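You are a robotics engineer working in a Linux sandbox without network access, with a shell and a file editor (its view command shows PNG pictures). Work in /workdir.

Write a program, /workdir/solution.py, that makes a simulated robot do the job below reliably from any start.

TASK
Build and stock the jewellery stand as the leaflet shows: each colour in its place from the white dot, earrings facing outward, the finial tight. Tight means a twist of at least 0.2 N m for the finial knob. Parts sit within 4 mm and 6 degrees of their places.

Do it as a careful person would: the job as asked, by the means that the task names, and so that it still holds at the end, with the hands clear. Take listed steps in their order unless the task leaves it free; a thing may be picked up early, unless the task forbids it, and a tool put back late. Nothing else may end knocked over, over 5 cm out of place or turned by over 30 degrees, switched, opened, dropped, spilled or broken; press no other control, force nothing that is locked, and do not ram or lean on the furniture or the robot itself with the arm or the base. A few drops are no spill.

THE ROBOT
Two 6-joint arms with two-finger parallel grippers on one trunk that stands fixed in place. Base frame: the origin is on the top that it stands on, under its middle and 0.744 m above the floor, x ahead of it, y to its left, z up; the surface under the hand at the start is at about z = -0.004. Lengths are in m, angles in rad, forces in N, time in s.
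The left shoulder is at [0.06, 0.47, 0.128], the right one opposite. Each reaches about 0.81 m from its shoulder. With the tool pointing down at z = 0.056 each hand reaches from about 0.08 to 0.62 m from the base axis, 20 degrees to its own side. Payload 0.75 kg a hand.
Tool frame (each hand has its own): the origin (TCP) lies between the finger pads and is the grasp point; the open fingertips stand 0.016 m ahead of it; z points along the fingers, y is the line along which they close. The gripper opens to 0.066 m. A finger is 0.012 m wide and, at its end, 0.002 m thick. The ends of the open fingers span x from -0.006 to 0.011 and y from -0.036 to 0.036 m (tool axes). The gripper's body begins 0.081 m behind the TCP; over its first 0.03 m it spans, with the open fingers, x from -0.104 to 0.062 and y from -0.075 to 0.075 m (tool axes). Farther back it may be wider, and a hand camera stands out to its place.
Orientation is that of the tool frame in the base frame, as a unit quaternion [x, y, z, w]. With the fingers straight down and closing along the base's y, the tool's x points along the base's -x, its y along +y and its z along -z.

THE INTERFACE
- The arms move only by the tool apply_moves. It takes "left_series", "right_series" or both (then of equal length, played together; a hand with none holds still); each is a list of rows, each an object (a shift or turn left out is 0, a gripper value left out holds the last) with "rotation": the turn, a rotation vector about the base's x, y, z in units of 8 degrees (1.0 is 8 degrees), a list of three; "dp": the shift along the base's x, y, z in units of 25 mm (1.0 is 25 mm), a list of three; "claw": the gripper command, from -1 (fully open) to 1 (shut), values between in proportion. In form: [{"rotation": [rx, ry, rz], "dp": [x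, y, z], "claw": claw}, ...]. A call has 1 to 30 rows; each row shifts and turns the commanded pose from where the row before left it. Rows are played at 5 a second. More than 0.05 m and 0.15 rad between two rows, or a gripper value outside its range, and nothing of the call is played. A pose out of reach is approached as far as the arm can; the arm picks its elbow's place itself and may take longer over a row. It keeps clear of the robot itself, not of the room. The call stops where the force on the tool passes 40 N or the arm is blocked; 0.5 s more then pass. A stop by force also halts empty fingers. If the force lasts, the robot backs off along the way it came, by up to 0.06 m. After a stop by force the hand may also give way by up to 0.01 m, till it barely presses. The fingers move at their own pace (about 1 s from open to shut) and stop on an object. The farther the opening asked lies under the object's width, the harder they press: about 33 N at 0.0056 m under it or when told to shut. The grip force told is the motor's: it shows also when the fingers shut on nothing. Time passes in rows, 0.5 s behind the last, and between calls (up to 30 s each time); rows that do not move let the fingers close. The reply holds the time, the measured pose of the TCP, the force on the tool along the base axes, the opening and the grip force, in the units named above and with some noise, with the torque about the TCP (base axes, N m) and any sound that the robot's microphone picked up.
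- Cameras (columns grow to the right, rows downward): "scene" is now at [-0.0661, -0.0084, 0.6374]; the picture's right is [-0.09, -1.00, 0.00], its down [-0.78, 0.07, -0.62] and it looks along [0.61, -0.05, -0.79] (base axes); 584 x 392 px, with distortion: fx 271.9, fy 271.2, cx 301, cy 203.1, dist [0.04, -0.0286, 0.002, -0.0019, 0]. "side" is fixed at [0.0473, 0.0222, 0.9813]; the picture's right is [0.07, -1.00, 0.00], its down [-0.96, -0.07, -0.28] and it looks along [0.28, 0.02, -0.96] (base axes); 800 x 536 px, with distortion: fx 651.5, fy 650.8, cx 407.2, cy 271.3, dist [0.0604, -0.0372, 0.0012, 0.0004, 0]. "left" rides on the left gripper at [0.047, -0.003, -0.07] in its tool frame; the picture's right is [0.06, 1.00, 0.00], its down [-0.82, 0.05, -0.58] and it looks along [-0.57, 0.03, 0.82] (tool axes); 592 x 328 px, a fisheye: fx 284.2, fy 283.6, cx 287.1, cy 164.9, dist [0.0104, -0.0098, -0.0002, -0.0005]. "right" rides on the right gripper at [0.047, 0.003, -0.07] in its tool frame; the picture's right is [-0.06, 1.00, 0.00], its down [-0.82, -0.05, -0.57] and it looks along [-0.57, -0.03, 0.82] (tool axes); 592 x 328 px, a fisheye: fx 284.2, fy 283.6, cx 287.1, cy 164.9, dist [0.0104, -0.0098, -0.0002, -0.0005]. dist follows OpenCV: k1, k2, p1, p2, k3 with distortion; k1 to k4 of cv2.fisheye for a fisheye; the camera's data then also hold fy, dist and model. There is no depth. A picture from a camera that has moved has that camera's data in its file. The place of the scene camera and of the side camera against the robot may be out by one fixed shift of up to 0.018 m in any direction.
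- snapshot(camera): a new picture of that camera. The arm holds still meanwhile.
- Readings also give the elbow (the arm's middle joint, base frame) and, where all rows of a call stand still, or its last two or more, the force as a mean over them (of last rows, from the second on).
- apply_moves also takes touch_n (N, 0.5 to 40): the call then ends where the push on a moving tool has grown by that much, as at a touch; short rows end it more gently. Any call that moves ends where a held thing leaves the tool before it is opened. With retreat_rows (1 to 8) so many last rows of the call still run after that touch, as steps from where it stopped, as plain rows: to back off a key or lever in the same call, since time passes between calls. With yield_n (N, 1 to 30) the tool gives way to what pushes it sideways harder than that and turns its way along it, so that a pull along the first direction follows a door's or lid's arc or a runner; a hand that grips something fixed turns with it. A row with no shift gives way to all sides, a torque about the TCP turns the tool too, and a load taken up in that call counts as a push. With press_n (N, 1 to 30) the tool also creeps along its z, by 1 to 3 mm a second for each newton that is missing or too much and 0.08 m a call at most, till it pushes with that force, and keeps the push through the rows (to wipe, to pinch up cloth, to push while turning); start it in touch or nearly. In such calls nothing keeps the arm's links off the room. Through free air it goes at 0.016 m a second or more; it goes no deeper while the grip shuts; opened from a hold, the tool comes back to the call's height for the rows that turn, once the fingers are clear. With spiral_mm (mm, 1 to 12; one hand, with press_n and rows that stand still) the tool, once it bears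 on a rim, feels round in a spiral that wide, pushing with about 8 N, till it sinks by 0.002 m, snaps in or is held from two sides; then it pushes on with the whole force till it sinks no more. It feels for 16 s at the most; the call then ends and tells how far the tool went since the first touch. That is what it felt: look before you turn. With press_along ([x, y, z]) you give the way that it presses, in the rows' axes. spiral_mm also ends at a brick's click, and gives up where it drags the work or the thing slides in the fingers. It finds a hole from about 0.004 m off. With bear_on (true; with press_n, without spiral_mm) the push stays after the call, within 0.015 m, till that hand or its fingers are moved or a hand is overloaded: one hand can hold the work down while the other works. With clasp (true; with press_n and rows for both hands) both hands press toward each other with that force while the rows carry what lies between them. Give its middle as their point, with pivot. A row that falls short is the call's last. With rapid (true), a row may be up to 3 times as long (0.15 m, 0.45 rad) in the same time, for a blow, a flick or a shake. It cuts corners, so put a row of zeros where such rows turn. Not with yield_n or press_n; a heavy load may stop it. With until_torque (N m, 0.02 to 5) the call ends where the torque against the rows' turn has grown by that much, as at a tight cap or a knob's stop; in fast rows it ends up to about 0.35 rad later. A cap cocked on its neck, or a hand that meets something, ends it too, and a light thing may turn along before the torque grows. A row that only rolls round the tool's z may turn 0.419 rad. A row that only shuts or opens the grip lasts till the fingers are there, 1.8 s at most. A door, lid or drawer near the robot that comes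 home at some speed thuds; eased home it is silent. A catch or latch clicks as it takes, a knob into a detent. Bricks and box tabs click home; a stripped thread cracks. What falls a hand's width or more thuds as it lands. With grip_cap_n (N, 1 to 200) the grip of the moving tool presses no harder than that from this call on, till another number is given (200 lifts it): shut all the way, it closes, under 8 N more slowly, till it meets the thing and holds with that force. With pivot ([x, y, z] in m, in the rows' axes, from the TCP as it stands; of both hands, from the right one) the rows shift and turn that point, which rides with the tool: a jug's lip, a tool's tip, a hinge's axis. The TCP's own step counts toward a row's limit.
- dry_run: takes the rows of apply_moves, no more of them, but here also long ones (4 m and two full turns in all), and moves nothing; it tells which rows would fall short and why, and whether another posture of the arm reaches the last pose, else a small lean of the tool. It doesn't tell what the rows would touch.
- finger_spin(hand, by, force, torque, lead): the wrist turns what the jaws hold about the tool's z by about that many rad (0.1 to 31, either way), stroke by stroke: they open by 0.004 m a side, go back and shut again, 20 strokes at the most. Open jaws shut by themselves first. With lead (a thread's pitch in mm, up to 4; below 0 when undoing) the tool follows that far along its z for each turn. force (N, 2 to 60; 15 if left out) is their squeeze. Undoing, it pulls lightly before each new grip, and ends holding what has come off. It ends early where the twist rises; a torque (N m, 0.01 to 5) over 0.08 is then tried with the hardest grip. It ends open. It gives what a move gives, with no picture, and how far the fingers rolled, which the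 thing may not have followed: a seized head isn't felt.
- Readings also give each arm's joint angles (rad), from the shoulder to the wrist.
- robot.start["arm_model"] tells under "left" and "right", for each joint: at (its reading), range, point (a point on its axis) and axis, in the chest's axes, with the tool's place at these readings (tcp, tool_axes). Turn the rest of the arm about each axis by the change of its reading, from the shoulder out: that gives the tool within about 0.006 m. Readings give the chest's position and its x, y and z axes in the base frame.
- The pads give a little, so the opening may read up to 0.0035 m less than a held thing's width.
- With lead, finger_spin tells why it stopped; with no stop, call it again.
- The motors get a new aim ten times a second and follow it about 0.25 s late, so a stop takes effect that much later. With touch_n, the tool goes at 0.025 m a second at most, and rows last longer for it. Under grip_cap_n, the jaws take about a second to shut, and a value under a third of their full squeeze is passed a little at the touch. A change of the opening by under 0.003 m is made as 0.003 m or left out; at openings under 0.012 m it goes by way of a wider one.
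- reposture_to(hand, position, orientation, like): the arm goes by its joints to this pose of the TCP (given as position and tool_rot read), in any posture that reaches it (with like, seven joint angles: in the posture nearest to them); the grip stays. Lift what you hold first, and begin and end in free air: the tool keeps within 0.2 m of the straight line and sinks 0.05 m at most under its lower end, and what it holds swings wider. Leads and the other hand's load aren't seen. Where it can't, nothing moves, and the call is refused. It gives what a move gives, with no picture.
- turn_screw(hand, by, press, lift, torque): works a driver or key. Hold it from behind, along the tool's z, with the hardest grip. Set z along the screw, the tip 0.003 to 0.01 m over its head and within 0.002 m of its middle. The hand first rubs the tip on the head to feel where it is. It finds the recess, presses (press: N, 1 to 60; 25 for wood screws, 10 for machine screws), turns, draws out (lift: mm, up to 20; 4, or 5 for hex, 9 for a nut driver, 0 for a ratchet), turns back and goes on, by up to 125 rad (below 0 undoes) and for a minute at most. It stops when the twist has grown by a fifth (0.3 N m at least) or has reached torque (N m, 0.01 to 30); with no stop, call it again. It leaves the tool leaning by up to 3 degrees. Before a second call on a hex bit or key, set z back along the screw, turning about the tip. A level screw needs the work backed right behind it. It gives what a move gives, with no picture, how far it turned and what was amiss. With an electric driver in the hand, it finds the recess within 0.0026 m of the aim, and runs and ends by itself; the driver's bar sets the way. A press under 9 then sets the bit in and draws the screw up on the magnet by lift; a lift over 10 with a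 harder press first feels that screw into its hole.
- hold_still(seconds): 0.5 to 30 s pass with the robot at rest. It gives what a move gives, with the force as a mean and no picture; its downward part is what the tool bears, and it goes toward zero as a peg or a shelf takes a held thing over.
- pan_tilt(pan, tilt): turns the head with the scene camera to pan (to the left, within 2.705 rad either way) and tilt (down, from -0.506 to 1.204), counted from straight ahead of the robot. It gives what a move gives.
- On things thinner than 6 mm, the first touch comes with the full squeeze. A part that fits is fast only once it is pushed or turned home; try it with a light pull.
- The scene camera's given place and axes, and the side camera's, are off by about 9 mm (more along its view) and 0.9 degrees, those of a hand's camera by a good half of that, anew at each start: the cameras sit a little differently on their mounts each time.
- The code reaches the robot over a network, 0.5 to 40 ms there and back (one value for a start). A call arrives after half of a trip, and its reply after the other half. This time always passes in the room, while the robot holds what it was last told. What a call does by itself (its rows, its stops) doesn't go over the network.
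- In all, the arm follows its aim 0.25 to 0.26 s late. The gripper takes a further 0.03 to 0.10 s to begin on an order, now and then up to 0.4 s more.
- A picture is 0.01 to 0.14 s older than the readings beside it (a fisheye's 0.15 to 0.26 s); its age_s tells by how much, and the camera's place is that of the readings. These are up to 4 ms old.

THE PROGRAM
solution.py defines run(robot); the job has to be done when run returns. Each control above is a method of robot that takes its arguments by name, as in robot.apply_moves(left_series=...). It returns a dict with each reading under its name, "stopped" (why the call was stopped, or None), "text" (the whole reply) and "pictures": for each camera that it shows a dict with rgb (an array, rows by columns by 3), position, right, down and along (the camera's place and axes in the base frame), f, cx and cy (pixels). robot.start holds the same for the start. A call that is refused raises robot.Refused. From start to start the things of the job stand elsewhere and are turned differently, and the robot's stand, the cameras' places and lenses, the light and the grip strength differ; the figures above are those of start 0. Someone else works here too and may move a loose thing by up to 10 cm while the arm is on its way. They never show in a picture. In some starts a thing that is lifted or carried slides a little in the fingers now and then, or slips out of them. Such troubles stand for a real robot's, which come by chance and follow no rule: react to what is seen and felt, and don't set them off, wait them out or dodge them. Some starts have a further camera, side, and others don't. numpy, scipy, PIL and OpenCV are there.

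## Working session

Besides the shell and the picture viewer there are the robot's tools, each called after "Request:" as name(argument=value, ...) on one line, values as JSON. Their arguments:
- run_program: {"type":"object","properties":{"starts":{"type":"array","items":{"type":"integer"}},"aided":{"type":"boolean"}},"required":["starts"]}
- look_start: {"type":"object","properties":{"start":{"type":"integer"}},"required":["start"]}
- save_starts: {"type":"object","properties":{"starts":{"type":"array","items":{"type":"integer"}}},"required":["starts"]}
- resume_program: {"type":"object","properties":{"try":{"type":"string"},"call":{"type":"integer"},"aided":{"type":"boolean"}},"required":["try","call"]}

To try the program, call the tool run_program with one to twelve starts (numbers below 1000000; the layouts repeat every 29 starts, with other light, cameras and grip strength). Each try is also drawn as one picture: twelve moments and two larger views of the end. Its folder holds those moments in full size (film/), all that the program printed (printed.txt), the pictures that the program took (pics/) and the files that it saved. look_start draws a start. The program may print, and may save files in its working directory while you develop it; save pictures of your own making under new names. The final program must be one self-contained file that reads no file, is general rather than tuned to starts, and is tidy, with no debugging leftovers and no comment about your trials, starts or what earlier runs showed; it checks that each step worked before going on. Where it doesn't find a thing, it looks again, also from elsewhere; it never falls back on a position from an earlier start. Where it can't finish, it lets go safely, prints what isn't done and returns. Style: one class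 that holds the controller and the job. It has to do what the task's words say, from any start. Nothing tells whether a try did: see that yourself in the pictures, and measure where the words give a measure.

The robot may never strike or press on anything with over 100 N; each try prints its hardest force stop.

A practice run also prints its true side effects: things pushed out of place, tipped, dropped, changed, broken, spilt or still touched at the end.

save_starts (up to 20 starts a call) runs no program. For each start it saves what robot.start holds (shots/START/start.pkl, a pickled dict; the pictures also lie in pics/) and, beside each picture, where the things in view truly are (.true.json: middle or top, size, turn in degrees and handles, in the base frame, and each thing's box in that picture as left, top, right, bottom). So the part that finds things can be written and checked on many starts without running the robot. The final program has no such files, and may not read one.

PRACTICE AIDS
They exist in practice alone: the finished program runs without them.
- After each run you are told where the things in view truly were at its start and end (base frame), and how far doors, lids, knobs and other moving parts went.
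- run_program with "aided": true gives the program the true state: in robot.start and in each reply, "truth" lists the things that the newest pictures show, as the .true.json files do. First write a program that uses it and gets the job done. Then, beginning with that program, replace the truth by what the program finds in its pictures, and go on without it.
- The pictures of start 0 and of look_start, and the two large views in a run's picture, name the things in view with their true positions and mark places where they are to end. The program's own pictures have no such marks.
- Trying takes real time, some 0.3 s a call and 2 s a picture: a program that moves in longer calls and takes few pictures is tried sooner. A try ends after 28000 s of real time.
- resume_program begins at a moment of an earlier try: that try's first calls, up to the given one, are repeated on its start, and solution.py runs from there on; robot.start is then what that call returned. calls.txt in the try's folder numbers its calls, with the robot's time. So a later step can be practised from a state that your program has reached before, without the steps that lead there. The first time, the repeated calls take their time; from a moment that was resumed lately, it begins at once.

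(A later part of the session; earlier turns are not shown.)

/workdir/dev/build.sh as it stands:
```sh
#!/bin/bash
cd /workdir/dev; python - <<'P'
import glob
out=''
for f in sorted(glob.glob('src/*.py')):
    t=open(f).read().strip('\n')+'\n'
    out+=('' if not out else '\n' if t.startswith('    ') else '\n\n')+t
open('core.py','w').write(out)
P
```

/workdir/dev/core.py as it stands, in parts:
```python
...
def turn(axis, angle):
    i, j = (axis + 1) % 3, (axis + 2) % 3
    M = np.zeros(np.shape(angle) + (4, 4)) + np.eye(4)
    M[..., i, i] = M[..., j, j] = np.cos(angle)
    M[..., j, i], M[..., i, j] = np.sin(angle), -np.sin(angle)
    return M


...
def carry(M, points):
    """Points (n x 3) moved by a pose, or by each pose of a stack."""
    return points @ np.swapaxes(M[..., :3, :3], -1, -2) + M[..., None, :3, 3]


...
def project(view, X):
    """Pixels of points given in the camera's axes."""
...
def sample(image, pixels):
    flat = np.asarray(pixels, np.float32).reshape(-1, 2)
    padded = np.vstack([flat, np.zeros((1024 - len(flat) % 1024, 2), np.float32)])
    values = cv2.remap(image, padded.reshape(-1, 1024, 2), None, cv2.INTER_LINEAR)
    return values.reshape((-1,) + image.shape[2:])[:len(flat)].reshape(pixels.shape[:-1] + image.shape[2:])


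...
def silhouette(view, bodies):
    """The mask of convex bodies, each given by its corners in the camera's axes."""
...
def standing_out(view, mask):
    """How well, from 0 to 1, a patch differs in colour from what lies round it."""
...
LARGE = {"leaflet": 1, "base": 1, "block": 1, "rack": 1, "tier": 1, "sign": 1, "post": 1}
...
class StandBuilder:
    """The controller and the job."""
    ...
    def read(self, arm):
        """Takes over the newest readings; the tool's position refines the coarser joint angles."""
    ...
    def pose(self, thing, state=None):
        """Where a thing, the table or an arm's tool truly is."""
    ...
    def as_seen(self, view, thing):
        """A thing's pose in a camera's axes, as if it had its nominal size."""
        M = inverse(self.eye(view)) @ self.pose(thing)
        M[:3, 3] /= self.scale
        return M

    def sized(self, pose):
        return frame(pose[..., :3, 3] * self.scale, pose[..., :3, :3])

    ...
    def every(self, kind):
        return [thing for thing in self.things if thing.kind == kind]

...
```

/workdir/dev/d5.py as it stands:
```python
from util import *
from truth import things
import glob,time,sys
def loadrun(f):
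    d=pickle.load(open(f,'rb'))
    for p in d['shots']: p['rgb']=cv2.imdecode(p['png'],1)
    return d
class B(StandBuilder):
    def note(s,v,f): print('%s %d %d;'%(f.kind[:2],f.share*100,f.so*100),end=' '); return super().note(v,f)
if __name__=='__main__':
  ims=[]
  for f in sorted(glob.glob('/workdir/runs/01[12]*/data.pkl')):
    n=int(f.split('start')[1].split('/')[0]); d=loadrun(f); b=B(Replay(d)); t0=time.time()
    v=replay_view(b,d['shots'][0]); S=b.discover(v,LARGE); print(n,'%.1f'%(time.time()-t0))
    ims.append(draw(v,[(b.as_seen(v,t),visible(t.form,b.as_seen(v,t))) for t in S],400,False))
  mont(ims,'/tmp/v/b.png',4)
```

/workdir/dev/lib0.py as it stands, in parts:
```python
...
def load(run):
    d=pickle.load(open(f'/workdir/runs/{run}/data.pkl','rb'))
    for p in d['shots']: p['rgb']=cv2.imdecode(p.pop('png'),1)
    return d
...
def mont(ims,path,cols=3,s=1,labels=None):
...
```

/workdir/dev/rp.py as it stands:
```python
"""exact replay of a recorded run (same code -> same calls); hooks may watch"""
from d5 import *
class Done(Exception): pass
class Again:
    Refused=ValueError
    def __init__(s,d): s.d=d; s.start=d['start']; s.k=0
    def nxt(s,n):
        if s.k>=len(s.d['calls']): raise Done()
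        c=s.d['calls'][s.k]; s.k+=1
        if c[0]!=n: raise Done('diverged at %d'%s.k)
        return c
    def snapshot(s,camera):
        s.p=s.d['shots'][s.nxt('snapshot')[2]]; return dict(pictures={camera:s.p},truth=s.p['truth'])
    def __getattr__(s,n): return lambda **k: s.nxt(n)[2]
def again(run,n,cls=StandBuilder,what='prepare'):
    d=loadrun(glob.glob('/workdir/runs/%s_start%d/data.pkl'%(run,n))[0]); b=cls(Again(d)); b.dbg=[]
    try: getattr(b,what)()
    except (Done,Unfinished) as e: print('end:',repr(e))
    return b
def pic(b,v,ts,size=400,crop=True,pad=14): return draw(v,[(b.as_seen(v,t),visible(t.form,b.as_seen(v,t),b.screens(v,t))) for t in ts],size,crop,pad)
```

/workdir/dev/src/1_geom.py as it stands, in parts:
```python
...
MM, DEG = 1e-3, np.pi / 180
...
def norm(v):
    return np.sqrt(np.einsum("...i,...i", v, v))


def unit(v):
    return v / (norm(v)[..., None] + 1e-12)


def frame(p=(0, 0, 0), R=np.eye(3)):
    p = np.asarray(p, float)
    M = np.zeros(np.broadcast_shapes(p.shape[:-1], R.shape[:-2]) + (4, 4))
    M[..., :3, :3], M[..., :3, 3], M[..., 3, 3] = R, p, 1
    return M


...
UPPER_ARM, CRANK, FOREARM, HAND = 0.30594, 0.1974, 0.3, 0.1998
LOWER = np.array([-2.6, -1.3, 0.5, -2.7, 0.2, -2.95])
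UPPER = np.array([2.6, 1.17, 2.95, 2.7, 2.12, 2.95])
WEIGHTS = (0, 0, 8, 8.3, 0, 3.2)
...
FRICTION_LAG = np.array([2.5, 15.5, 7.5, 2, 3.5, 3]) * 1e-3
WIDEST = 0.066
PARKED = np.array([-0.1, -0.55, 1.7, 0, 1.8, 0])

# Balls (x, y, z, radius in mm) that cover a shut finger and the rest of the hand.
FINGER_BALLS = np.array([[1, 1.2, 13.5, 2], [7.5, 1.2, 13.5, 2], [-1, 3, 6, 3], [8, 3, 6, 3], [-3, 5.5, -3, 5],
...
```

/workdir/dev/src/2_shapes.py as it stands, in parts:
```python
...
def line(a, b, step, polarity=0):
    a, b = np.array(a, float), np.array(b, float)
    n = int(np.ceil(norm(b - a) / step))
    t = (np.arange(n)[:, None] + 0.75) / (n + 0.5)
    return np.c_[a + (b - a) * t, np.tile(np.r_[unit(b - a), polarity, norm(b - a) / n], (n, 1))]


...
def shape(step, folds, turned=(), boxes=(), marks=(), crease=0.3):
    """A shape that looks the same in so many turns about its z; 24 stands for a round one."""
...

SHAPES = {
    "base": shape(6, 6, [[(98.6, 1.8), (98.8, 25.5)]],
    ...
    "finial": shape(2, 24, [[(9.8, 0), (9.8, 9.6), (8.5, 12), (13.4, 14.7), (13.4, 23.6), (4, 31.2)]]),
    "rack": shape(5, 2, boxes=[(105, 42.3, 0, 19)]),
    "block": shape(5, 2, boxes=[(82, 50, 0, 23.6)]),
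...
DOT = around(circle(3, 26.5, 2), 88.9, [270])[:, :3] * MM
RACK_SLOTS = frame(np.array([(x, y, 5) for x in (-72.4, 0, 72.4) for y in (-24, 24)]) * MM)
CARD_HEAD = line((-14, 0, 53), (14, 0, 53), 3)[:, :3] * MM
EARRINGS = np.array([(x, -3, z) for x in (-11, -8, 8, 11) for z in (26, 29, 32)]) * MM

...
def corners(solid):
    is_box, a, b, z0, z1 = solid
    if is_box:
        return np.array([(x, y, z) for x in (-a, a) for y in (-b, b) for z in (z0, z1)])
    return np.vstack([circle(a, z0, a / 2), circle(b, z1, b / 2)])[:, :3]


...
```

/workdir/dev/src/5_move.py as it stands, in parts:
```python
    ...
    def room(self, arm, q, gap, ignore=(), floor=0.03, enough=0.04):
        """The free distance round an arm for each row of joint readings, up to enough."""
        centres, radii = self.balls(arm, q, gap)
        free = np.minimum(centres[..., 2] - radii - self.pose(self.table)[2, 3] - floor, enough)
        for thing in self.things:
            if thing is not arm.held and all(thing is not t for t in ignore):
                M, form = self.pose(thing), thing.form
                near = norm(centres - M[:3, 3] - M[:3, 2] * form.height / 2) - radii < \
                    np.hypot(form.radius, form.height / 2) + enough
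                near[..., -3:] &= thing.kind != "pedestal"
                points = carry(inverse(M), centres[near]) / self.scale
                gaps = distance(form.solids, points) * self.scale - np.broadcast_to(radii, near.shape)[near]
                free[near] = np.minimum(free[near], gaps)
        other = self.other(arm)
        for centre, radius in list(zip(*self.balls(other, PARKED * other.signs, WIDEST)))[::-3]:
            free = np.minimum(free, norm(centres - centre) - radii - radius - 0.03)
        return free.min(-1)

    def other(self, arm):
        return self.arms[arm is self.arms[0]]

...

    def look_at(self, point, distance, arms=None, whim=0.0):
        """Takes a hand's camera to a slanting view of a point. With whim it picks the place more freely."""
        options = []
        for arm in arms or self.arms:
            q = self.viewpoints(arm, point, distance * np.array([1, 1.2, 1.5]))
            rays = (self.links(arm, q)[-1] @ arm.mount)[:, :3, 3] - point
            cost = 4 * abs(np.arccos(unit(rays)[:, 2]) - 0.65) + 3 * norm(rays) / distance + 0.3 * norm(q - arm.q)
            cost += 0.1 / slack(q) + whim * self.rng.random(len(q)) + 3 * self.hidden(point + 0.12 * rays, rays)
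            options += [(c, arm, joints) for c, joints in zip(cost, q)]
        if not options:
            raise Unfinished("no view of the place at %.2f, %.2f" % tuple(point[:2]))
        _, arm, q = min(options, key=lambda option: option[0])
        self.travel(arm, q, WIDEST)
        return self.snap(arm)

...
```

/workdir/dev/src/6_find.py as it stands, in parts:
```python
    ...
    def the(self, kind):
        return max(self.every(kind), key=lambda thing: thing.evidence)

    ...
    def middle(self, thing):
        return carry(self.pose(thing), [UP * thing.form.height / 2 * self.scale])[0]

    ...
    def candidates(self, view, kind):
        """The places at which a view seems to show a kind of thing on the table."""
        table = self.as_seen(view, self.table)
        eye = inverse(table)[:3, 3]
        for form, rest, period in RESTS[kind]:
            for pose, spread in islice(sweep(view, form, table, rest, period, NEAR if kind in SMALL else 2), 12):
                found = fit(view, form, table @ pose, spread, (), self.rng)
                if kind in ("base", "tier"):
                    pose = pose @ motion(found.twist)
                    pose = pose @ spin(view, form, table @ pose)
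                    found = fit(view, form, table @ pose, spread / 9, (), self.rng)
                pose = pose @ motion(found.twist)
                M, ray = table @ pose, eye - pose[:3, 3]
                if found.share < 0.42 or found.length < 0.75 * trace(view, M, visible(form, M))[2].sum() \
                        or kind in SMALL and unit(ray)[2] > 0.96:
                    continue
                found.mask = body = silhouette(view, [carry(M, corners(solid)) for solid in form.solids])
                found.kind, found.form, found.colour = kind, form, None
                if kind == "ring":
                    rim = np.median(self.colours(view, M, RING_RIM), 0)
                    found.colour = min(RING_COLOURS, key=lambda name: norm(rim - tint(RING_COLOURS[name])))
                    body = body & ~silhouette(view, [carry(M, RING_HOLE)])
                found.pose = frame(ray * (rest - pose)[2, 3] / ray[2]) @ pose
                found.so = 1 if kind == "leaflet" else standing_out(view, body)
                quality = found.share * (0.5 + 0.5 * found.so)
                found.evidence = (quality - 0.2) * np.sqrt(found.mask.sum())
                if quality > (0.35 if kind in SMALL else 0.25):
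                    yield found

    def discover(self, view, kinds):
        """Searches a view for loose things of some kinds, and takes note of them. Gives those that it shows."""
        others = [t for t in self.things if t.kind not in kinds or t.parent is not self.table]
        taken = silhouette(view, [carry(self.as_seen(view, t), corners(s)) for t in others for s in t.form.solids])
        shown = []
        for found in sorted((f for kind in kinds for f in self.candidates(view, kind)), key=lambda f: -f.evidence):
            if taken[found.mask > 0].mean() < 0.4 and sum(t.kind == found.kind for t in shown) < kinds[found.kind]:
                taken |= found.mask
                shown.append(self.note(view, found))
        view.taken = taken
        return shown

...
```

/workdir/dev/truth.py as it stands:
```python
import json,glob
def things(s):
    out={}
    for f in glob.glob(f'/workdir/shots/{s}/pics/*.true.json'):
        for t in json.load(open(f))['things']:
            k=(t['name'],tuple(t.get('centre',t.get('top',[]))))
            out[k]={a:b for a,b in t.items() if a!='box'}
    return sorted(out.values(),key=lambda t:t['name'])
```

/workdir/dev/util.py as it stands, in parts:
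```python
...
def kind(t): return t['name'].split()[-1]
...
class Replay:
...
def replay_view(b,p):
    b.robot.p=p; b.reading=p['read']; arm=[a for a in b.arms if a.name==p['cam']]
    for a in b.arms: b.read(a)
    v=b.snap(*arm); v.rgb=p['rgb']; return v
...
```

View /tmp/v/b.png

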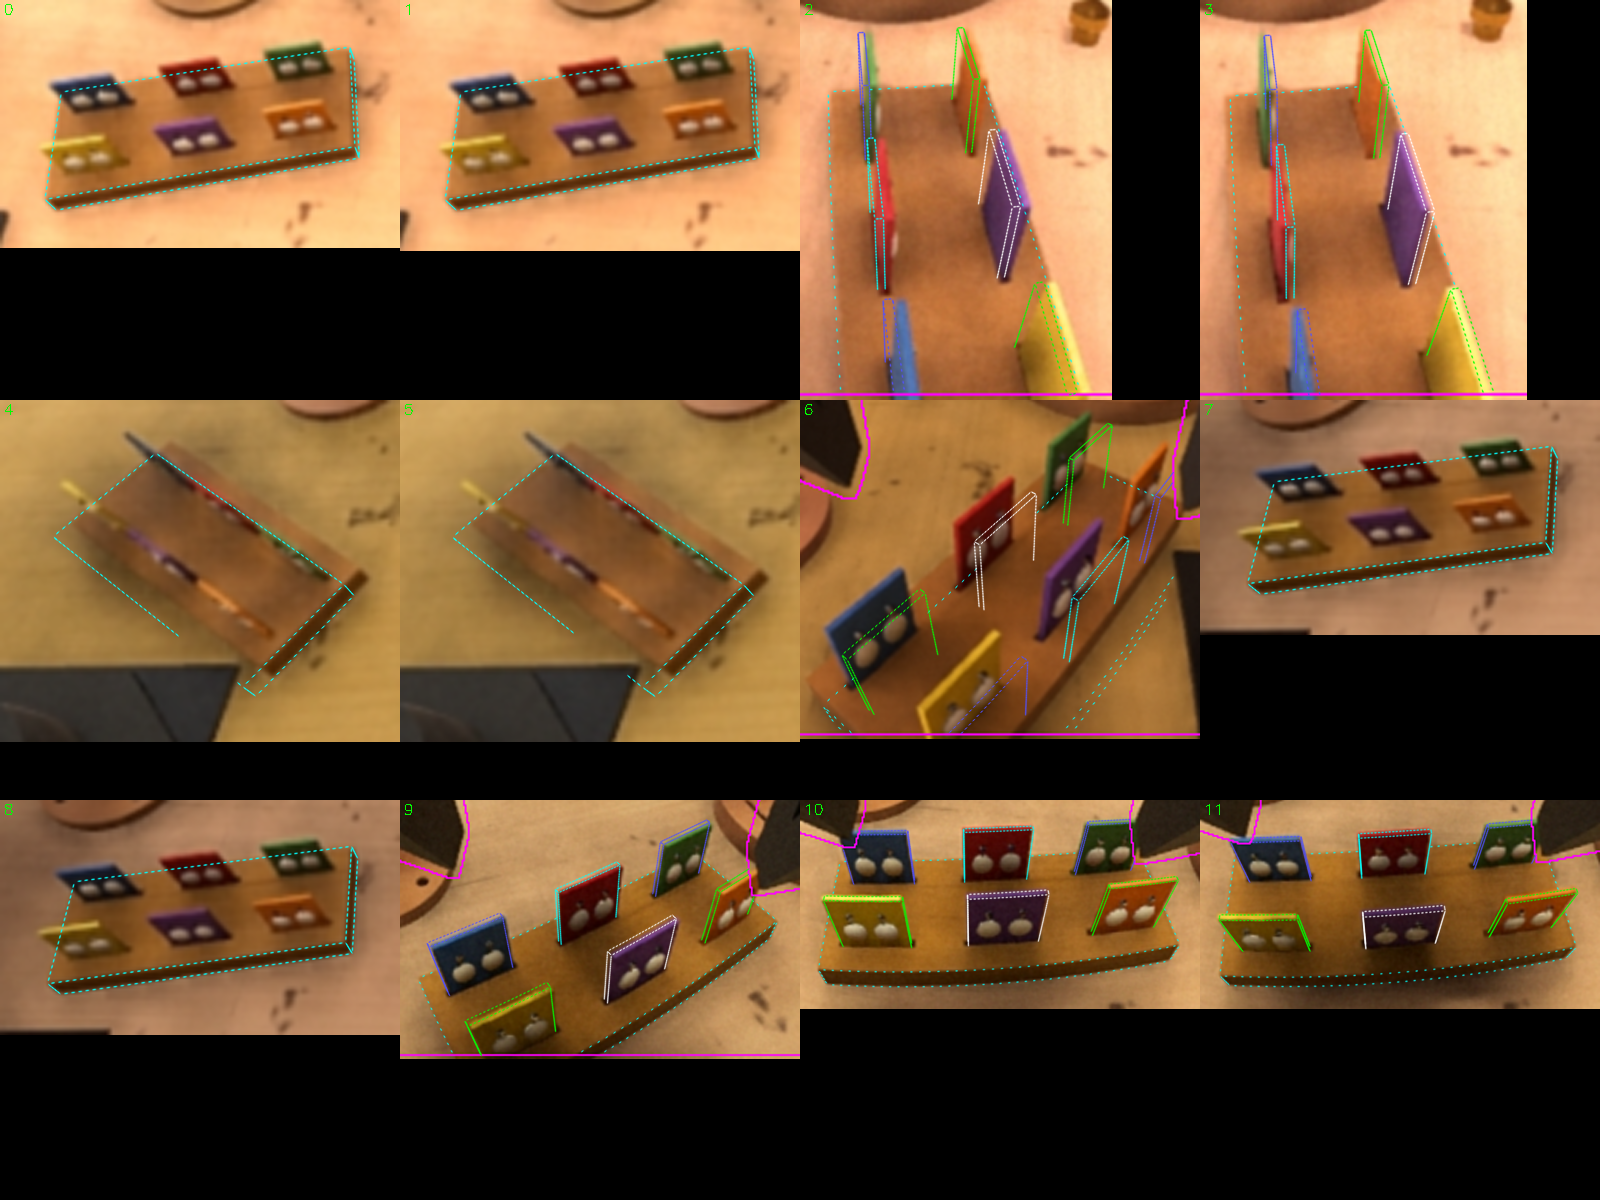

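```bash
cd /workdir/dev && cat > e2.py <<'E'
from rp import *
ims=[]
class B(StandBuilder):
    def measure(s,v,t,least=.45):
        f=super().measure(v,t,least)
        if t.kind=='card' and len(ims)<6:
            g=np.mgrid[60:0:-.2,-20:20:.2]; P=np.stack([g[1],0*g[0],g[0]],-1).reshape(-1,3)*MM; M=s.as_seen(v,t)
            if M[:3,3]@M[:3,1]<0: M=M@turn(2,np.pi)
            P[:,1]=-3*MM; im=sample(v.colour,project(v,carry(M,P))).reshape(300,200,3).astype(np.uint8); im[::50]=255; im[:,::50]=255; ims.append(im)
        return f
    def discover(s,v,k):
        r=super().discover(v,k)
        if s.n==6 and len(ims)<9: ims.append(pic(s,v,s.every('post'),300,pad=40))
        if s.n==2 and any(t.kind=='cone' and s.pose(t)[0,3]>.58 for t in r): ims.append(pic(s,v,r,300,pad=80))
        return r
for n in (11,6,2): B.n=n; b=again('014',n,B)
mont(ims,'/tmp/v/b.png',5)
E
OPENBLAS_NUM_THREADS=1 python e2.py
```

```text
end: Unfinished('the cards cannot be made out')Traceback (most recent call last):
  File "/workdir/dev/e2.py", line 16, in <module>
    for n in (11,6,2): B.n=n; b=again('014',n,B)
                                ~~~~~^^^^^^^^^^^
  File "/workdir/dev/rp.py", line 17, in again
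    try: getattr(b,what)()
         ~~~~~~~~~~~~~~~^^
  File "/workdir/dev/core.py", line 1034, in prepare
    self.overview(list(LARGE))
    ~~~~~~~~~~~~~^^^^^^^^^^^^^
  File "/workdir/dev/core.py", line 936, in overview
    shown = [thing.kind for thing in self.discover(view, {kind: 1 for kind in kinds})]
                                     ~~~~~~~~~~~~~^^^^^^^^^^^^^^^^^^^^^^^^^^^^^^^^^^^
  File "/workdir/dev/e2.py", line 13, in discover
    if s.n==6 and len(ims)<9: ims.append(pic(s,v,s.every('post'),300,pad=40))
                                         ~~~^^^^^^^^^^^^^^^^^^^^^^^^^^^^^^^^
  File "/workdir/dev/rp.py", line 20, in pic
    def pic(b,v,ts,size=400,crop=True,pad=14): return draw(v,[(b.as_seen(v,t),visible(t.form,b.as_seen(v,t),b.screens(v,t))) for t in ts],size,crop,pad)
                                                      ~~~~^^^^^^^^^^^^^^^^^^^^^^^^^^^^^^^^^^^^^^^^^^^^^^^^^^^^^^^^^^^^^^^^^^^^^^^^^^^^^^^^^^^^^^^^^^^^^^
  File "/workdir/dev/util.py", line 14, in draw
    A=np.vstack(U); H,W=v.free.shape; a=np.array([0,0]); c=np.array([W,H])
    return _nx.concatenate(arrs, 0, dtype=dtype, casting=casting)
           ~~~~~~~~~~~~~~~^^^^^^^^^^^^^^^^^^^^^^^^^^^^^^^^^^^^^^^
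ValueError: need at least one array to concatenate
```

View /tmp/v/b.png

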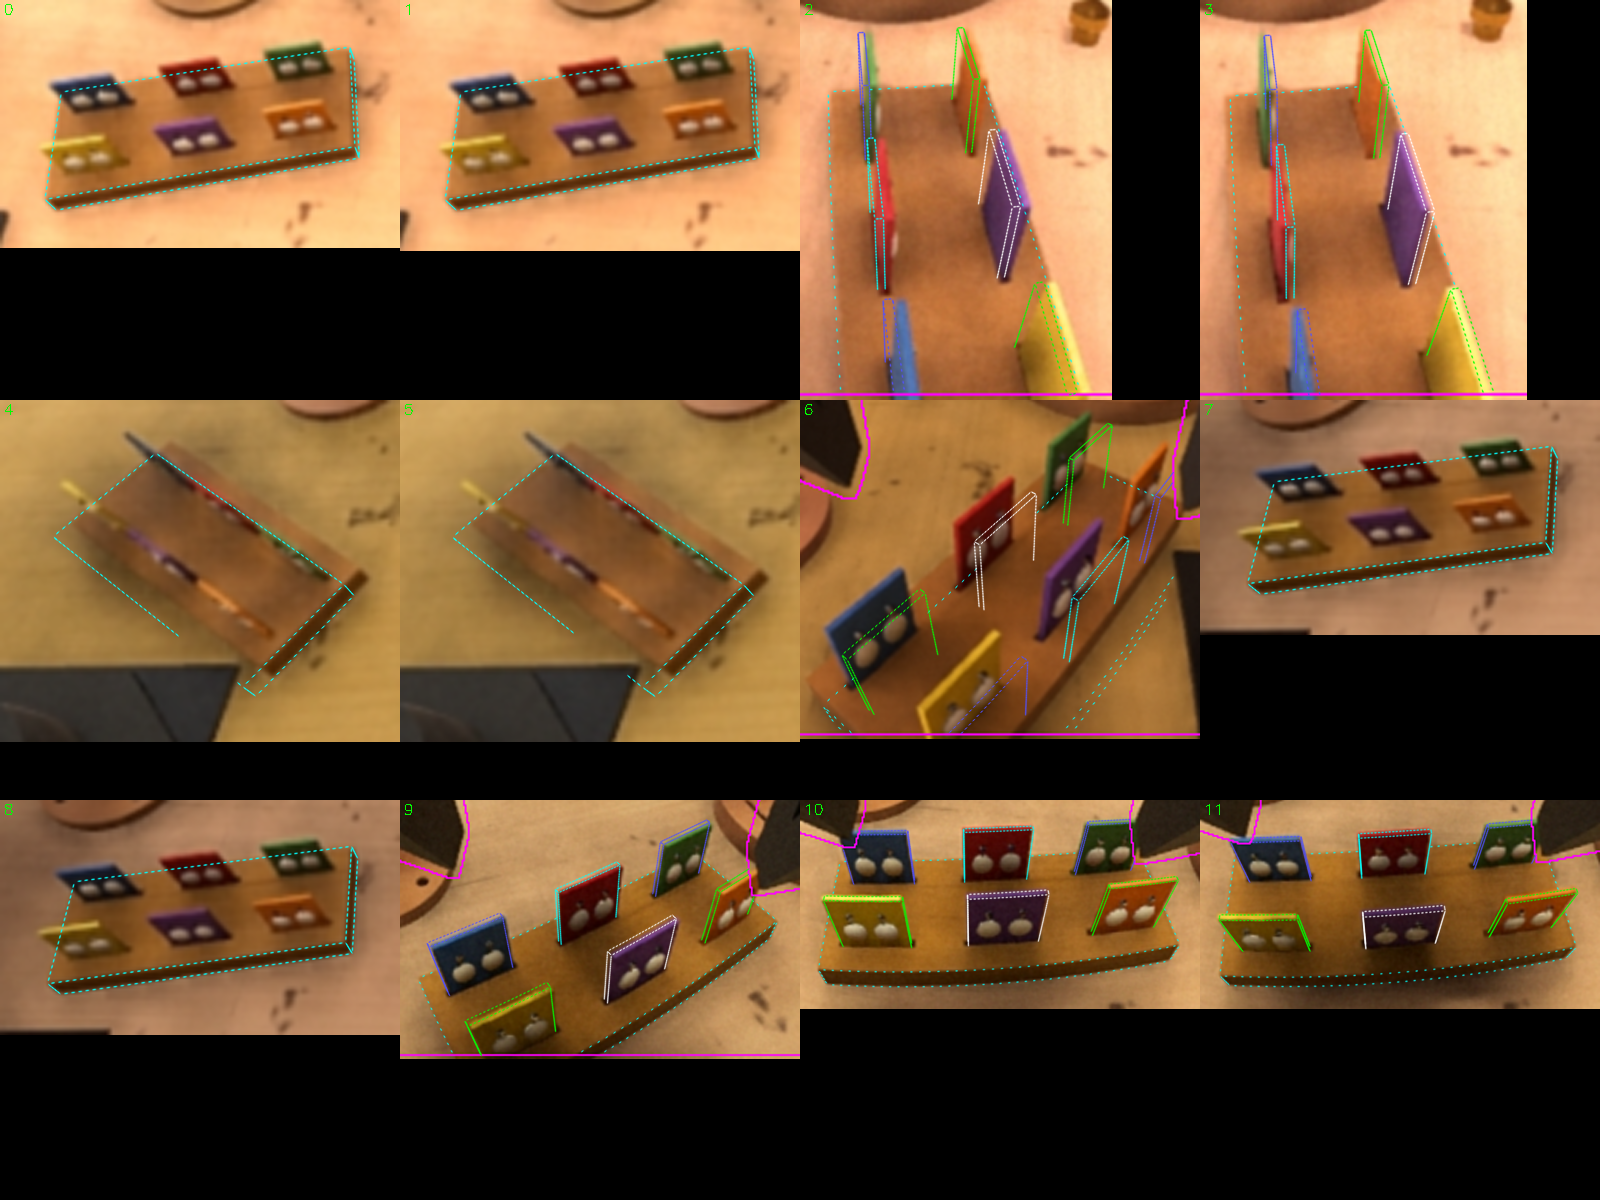

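```bash
cd /workdir/dev && sed -i "s/if s.n==6 and len(ims)<9: ims.append(pic(s,v,s.every('post'),300,pad=40))/if s.n==6 and len(ims)<10: ims.append(pic(s,v,s.every('post')+s.every('sign')+s.every('block'),300,pad=40))/" e2.py && OPENBLAS_NUM_THREADS=1 python e2.py
```

```text
end: Unfinished('the cards cannot be made out')
end: Unfinished('not found: post')
end: Unfinished('the rack is not where it was seen')
```

View /tmp/v/b.png

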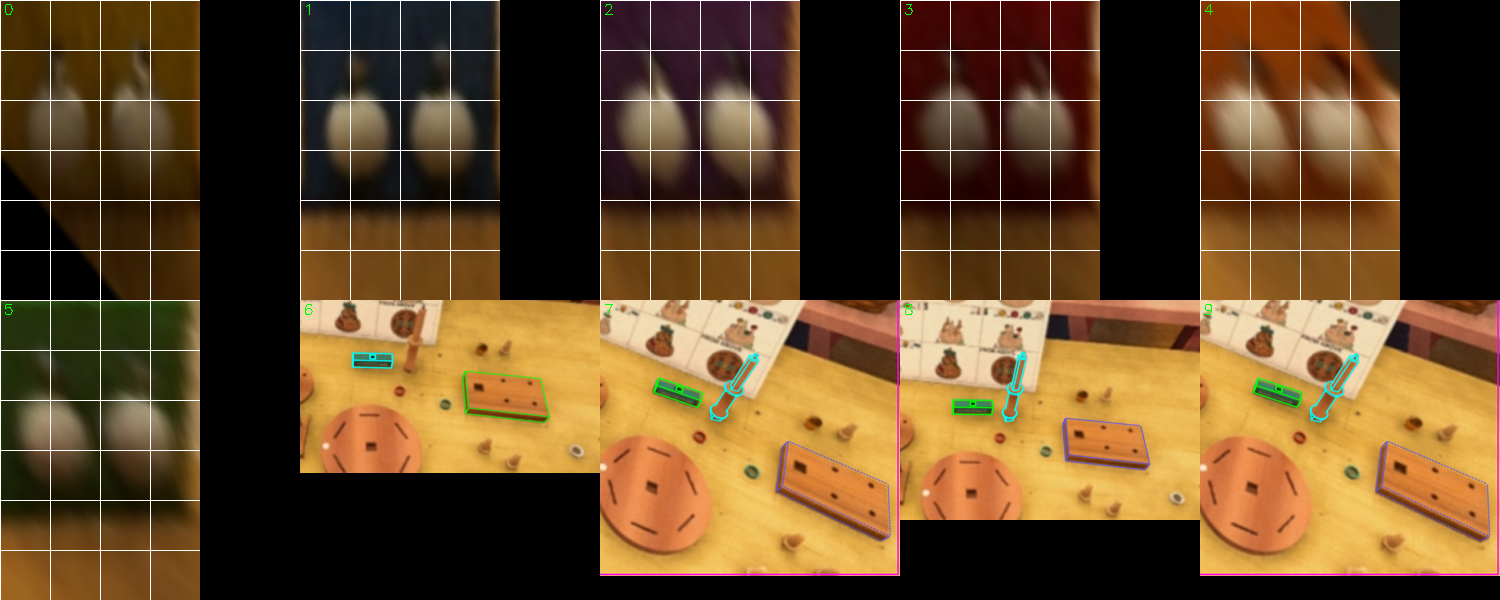

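```bash
cd /workdir/dev && python - <<'E'
from truth import things
import numpy as np
for n in range(29):
    T=things(n); b=[t for t in T if 'base' in t['name']][0]; c=np.array(b['centre'][:2])
    D=lambda t:'%.2f/%.2f'%tuple(np.hypot(t['centre'][0]-.06,t['centre'][1]-s) for s in(.47,-.47))
    far=[t['name'].split()[-1]+D(t) for t in T if t['name'].split()[-1] in('post','tier','sign')]
    print(n,c,D(b),'%.2f'%(b['size'][0]/.196),*far,'lying',[D(t) for t in T if t['tilt']>20])
E
python - <<'E'
import pickle
d=pickle.load(open('/workdir/shots/0/start.pkl','rb')); print(d['arm_model']['left']['range'])
E
```

```text
0 [0.338 0.083] 0.48/0.62 0.98 sign0.56/0.71 tier0.38/0.86 post0.73/0.29 lying []
1 [0.283 0.044] 0.48/0.56 1.00 sign0.88/0.54 tier0.42/0.88 post0.76/0.37 lying []
2 [ 0.274 -0.031] 0.54/0.49 0.95 sign0.69/0.26 tier0.37/0.81 post0.43/0.69 lying []
3 [0.332 0.002] 0.54/0.54 0.96 sign0.63/0.61 tier0.43/0.83 post0.67/0.34 lying []
4 [ 0.231 -0.053] 0.55/0.45 0.98 sign0.46/0.86 tier0.46/0.69 post0.59/0.56 lying []
5 [0.284 0.121] 0.41/0.63 1.00 sign0.71/0.65 tier0.37/0.93 post0.76/0.34 lying ['0.58/0.47']
6 [ 0.246 -0.054] 0.56/0.46 0.93 sign0.67/0.57 tier0.49/0.68 post0.73/0.50 lying []
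7 [0.29  0.062] 0.47/0.58 0.96 sign0.59/0.66 tier0.40/0.82 post0.94/0.49 lying []
8 [0.19  0.131] 0.36/0.61 1.00 sign0.43/0.68 tier0.38/0.91 post0.52/0.66 lying []
9 [ 0.177 -0.002] 0.49/0.48 0.93 sign0.54/0.69 tier0.39/0.84 post0.78/0.48 lying ['0.81/0.30']
10 [0.35  0.113] 0.46/0.65 0.97 sign0.61/0.68 tier0.42/0.92 post0.69/0.41 lying ['0.57/0.60']
11 [0.305 0.077] 0.46/0.60 0.96 sign0.51/0.74 tier0.33/0.96 post0.85/0.48 lying []
12 [0.252 0.073] 0.44/0.58 0.93 sign0.53/0.73 tier0.40/0.87 post0.77/0.36 lying []
13 [0.32  0.023] 0.52/0.56 0.93 sign0.60/0.63 tier0.39/0.86 post0.91/0.51 lying []
14 [ 0.195 -0.025] 0.51/0.47 0.97 sign0.81/0.52 tier0.38/0.90 post0.85/0.32 lying []
15 [0.188 0.005] 0.48/0.49 0.97 sign0.88/0.56 tier0.47/0.85 post0.53/0.67 lying []
16 [ 0.224 -0.048] 0.54/0.45 0.96 sign0.84/0.53 tier0.49/0.78 post0.97/0.53 lying ['0.90/0.47']
17 [0.23  0.054] 0.45/0.55 0.94 sign0.62/0.50 tier0.37/0.81 post0.50/0.62 lying []
18 [0.366 0.047] 0.52/0.60 0.98 sign0.58/0.71 tier0.45/0.84 post0.84/0.55 lying []
19 [0.33  0.099] 0.46/0.63 0.93 sign0.60/0.64 tier0.42/0.89 post0.77/0.21 lying ['0.79/0.30']
20 [0.259 0.082] 0.44/0.59 0.95 sign0.48/0.71 tier0.36/0.86 post0.71/0.28 lying ['0.74/0.58']
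21 [0.266 0.015] 0.50/0.53 0.95 sign0.50/0.69 tier0.43/0.79 post0.69/0.38 lying []
22 [0.336 0.075] 0.48/0.61 0.98 sign0.56/0.71 tier0.41/0.85 post0.82/0.38 lying []
23 [0.274 0.057] 0.47/0.57 0.95 sign0.52/0.69 tier0.37/0.87 post0.64/0.30 lying ['0.70/0.38']
24 [ 0.331 -0.072] 0.61/0.48 0.97 sign0.75/0.52 tier0.48/0.68 post0.83/0.44 lying ['0.92/0.45']
25 [ 0.302 -0.01 ] 0.54/0.52 0.94 sign0.59/0.62 tier0.44/0.79 post0.72/0.22 lying []
26 [0.236 0.038] 0.47/0.54 0.94 sign0.48/0.70 tier0.44/0.86 post0.73/0.27 lying []
27 [0.329 0.156] 0.41/0.68 0.99 sign0.51/0.79 tier0.35/0.91 post0.76/0.73 lying ['0.66/0.29']
28 [0.184 0.036] 0.45/0.52 0.99 sign0.67/0.65 tier0.36/0.85 post0.75/0.56 lying ['0.43/0.68', '0.90/0.38']
[[-3.05433, 3.05433], [-1.81514, 1.22173], [0.0, 0.0], [0.03491, 3.10669], [-3.05433, 3.05433], [-1.8326, 2.19911], [-3.05433, 3.05433]]
```

```bash
cd /workdir/dev && python - <<'E'
import re
def sub(f,a,b,n=1):
    t=open('src/'+f).read(); assert a in t,(f,a); open('src/'+f,'w').write(t.replace(a,b) if n==0 else t.replace(a,b,n))
sub('1_geom.py','LOWER = np.array([-2.6,','LOWER = np.array([-1.9,')
sub('1_geom.py','UPPER = np.array([2.6,','UPPER = np.array([1.9,')
sub('1_geom.py','WIDEST = 0.066\n','WIDEST = 0.066\nPAD = np.array([4, 0, 10.5]) * MM\nHEAD = np.array([-0.1, 0, 0.6])\n')
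sub('2_shapes.py','''    "rack": shape(5, 2, boxes=[(105, 42.3, 0, 19)]),''','''    "rack": shape(5, 2, boxes=[(105, 42.3, 0, 19)],
                  marks=[line((x - 20, y, 65), (x + 20, y, 65), 5) for x, y in RACK_GRID]),
    "bare rack": shape(5, 2, boxes=[(105, 42.3, 0, 19)]),''')
sub('2_shapes.py','SHAPES = {','RACK_GRID = [(x, y) for x in (-72.4, 0, 72.4) for y in (-24, 24)]\nSHAPES = {')
sub('2_shapes.py','RACK_SLOTS = frame(np.array([(x, y, 5) for x in (-72.4, 0, 72.4) for y in (-24, 24)]) * MM)','RACK_SLOTS = frame(np.array([(x, y, 5) for x, y in RACK_GRID]) * MM)')
sub('2_shapes.py','for x in (-11, -8, 8, 11) for z in (26, 29, 32)','for x in (-10, -7, 7, 10) for z in (31, 34, 37)')
sub('5_move.py','''        other = self.other(arm)
''','''        free, other = np.minimum(free, norm(centres - HEAD) - radii - 0.2), self.other(arm)
''')
sub('5_move.py','''    def look_at(self, point, distance, arms=None, whim=0.0):
        """Takes a hand's camera to a slanting view of a point. With whim it picks the place more freely."""''','''    def look_at(self, point, distance, arms=None, whim=0.0, side=(0, 0, 0)):
        """Takes a hand's camera to a slanting view of a point, from the given side if it can.

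        With whim it picks the place more freely."""''')
sub('5_move.py','''            options += [(c, arm''','''            cost -= 5 * unit(rays * [1, 1, 0]) @ side
            options += [(c, arm''')
sub('6_find.py','''                found.kind, found.form, found.colour = kind, form, None
''','''                found.foot = silhouette(view, [carry(M, corners(solid)) for solid in form.solids if solid[3] < 0.025])
                found.kind, found.form, found.colour = kind, form, None
''')
sub('6_find.py','''                found.so = 1 if kind == "leaflet" else standing_out(view, body)
                quality = found.share * (0.5 + 0.5 * found.so)''','''                quality = found.share * (1 if kind == "leaflet" else 0.5 + 0.5 * standing_out(view, body))''')
sub('6_find.py','if taken[found.mask > 0].mean() < 0.4 and','if taken[found.foot > 0].mean() < 0.4 and')
E
cat > ed.py <<'E'
def sub(f,a,b,n=1):
    import glob
    f=glob.glob('/workdir/dev/src/'+f+'_*')[0]
    t=open(f).read(); assert a in t,(f,a); open(f,'w').write(t.replace(a,b) if n==0 else t.replace(a,b,n))
E
./build.sh; cat > e3.py <<'E'
from rp import *
ims=[]
for f in sorted(glob.glob('/workdir/runs/01[124]*/data.pkl')):
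    n=int(f.split('start')[1].split('/')[0]); d=loadrun(f); b=StandBuilder(Replay(d)); T=things(n)
    v=replay_view(b,d['shots'][0]); S=b.discover(v,LARGE); tb=[t for t in T if kind(t)=='base'][0]; off=b.middle(b.the('base'))-tb['centre']; out=[]
    for t in S:
        if t.kind in('post','tier','sign'): e=norm((b.middle(t)-off-[x for x in T if kind(x)==t.kind][0]['centre'])[:2])
        elif t.kind=='rack': P=(b.pose(t)@b.sized(RACK_SLOTS))[:,:3,3]-off; e=max(norm((P-x['centre'])[:,:2]).min() for x in T if kind(x)=='card')
        else: e=0
        out.append('%s %.0f(%.0f)'%(t.kind,e*1e3,t.evidence))
    print(n,*sorted(out))
E
OPENBLAS_NUM_THREADS=1 python e3.py
```

```text
0 base 0(33) block 0(29) leaflet 0(65) post 2(10) rack 3(30) sign 2(11) tier 1(21)
10 base 0(41) block 0(27) leaflet 0(85) post 8(7) rack 8(26) sign 5(14) tier 6(25)
13 base 0(32) block 0(30) leaflet 0(60) post 19(7) rack 12(22) sign 5(9) tier 11(17)
16 base 0(39) block 0(26) leaflet 0(50) post 14(5) rack 9(23) sign 10(11) tier 11(16)
19 base 0(34) block 0(29) leaflet 0(75) post 15(9) rack 15(22) sign 5(11) tier 10(19)
20 base 0(41) block 0(32) leaflet 0(81) post 5(11) rack 3(24) sign 1(11) tier 1(23)
23 base 0(43) block 0(33) leaflet 0(77) post 10(8) rack 11(19) sign 8(13) tier 12(23)
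24 base 0(31) block 0(28) leaflet 0(68) post 3(4) rack 5(20) sign 5(11) tier 4(17)
27 base 0(41) block 0(32) leaflet 0(58) post 7(5) rack 7(22) sign 1(11) tier 3(20)
28 base 0(41) block 0(28) leaflet 0(70) post 12(6) rack 8(29) sign 12(8) tier 11(20)
3 base 0(35) block 0(32) leaflet 0(85) post 5(6) rack 3(28) sign 1(11) tier 4(21)
5 base 0(42) block 0(32) leaflet 0(66) post 22(13) rack 21(28) sign 22(10) tier 20(20)
9 base 0(34) block 0(28) leaflet 0(65) post 12(6) rack 11(21) sign 11(11) tier 13(18)
11 base 0(38) block 0(28) leaflet 0(69) post 4(8) rack 4(23) sign 1(12) tier 4(23)
14 base 0(49) block 0(35) leaflet 0(56) post 11(10) rack 11(27) sign 12(13) tier 14(14)
15 base 0(41) block 0(29) leaflet 0(59) post 14(6) rack 16(25) sign 22(9) tier 20(16)
2 base 0(28) block 0(36) leaflet 0(83) post 5(8) rack 4(25) sign 3(15) tier 2(14)
4 base 0(41) block 0(28) leaflet 0(60) post 8(8) rack 15(25) sign 19(10) tier 11(20)
6 base 0(38) block 0(31) leaflet 0(45) post 7(2) rack 9(18) sign 7(10) tier 7(17)
7 base 0(37) block 0(29) leaflet 0(55) post 10(6) rack 10(20) sign 5(11) tier 7(18)
8 base 0(38) block 0(23) leaflet 0(56) post 3(4) rack 2(19) sign 2(12) tier 4(18)
```

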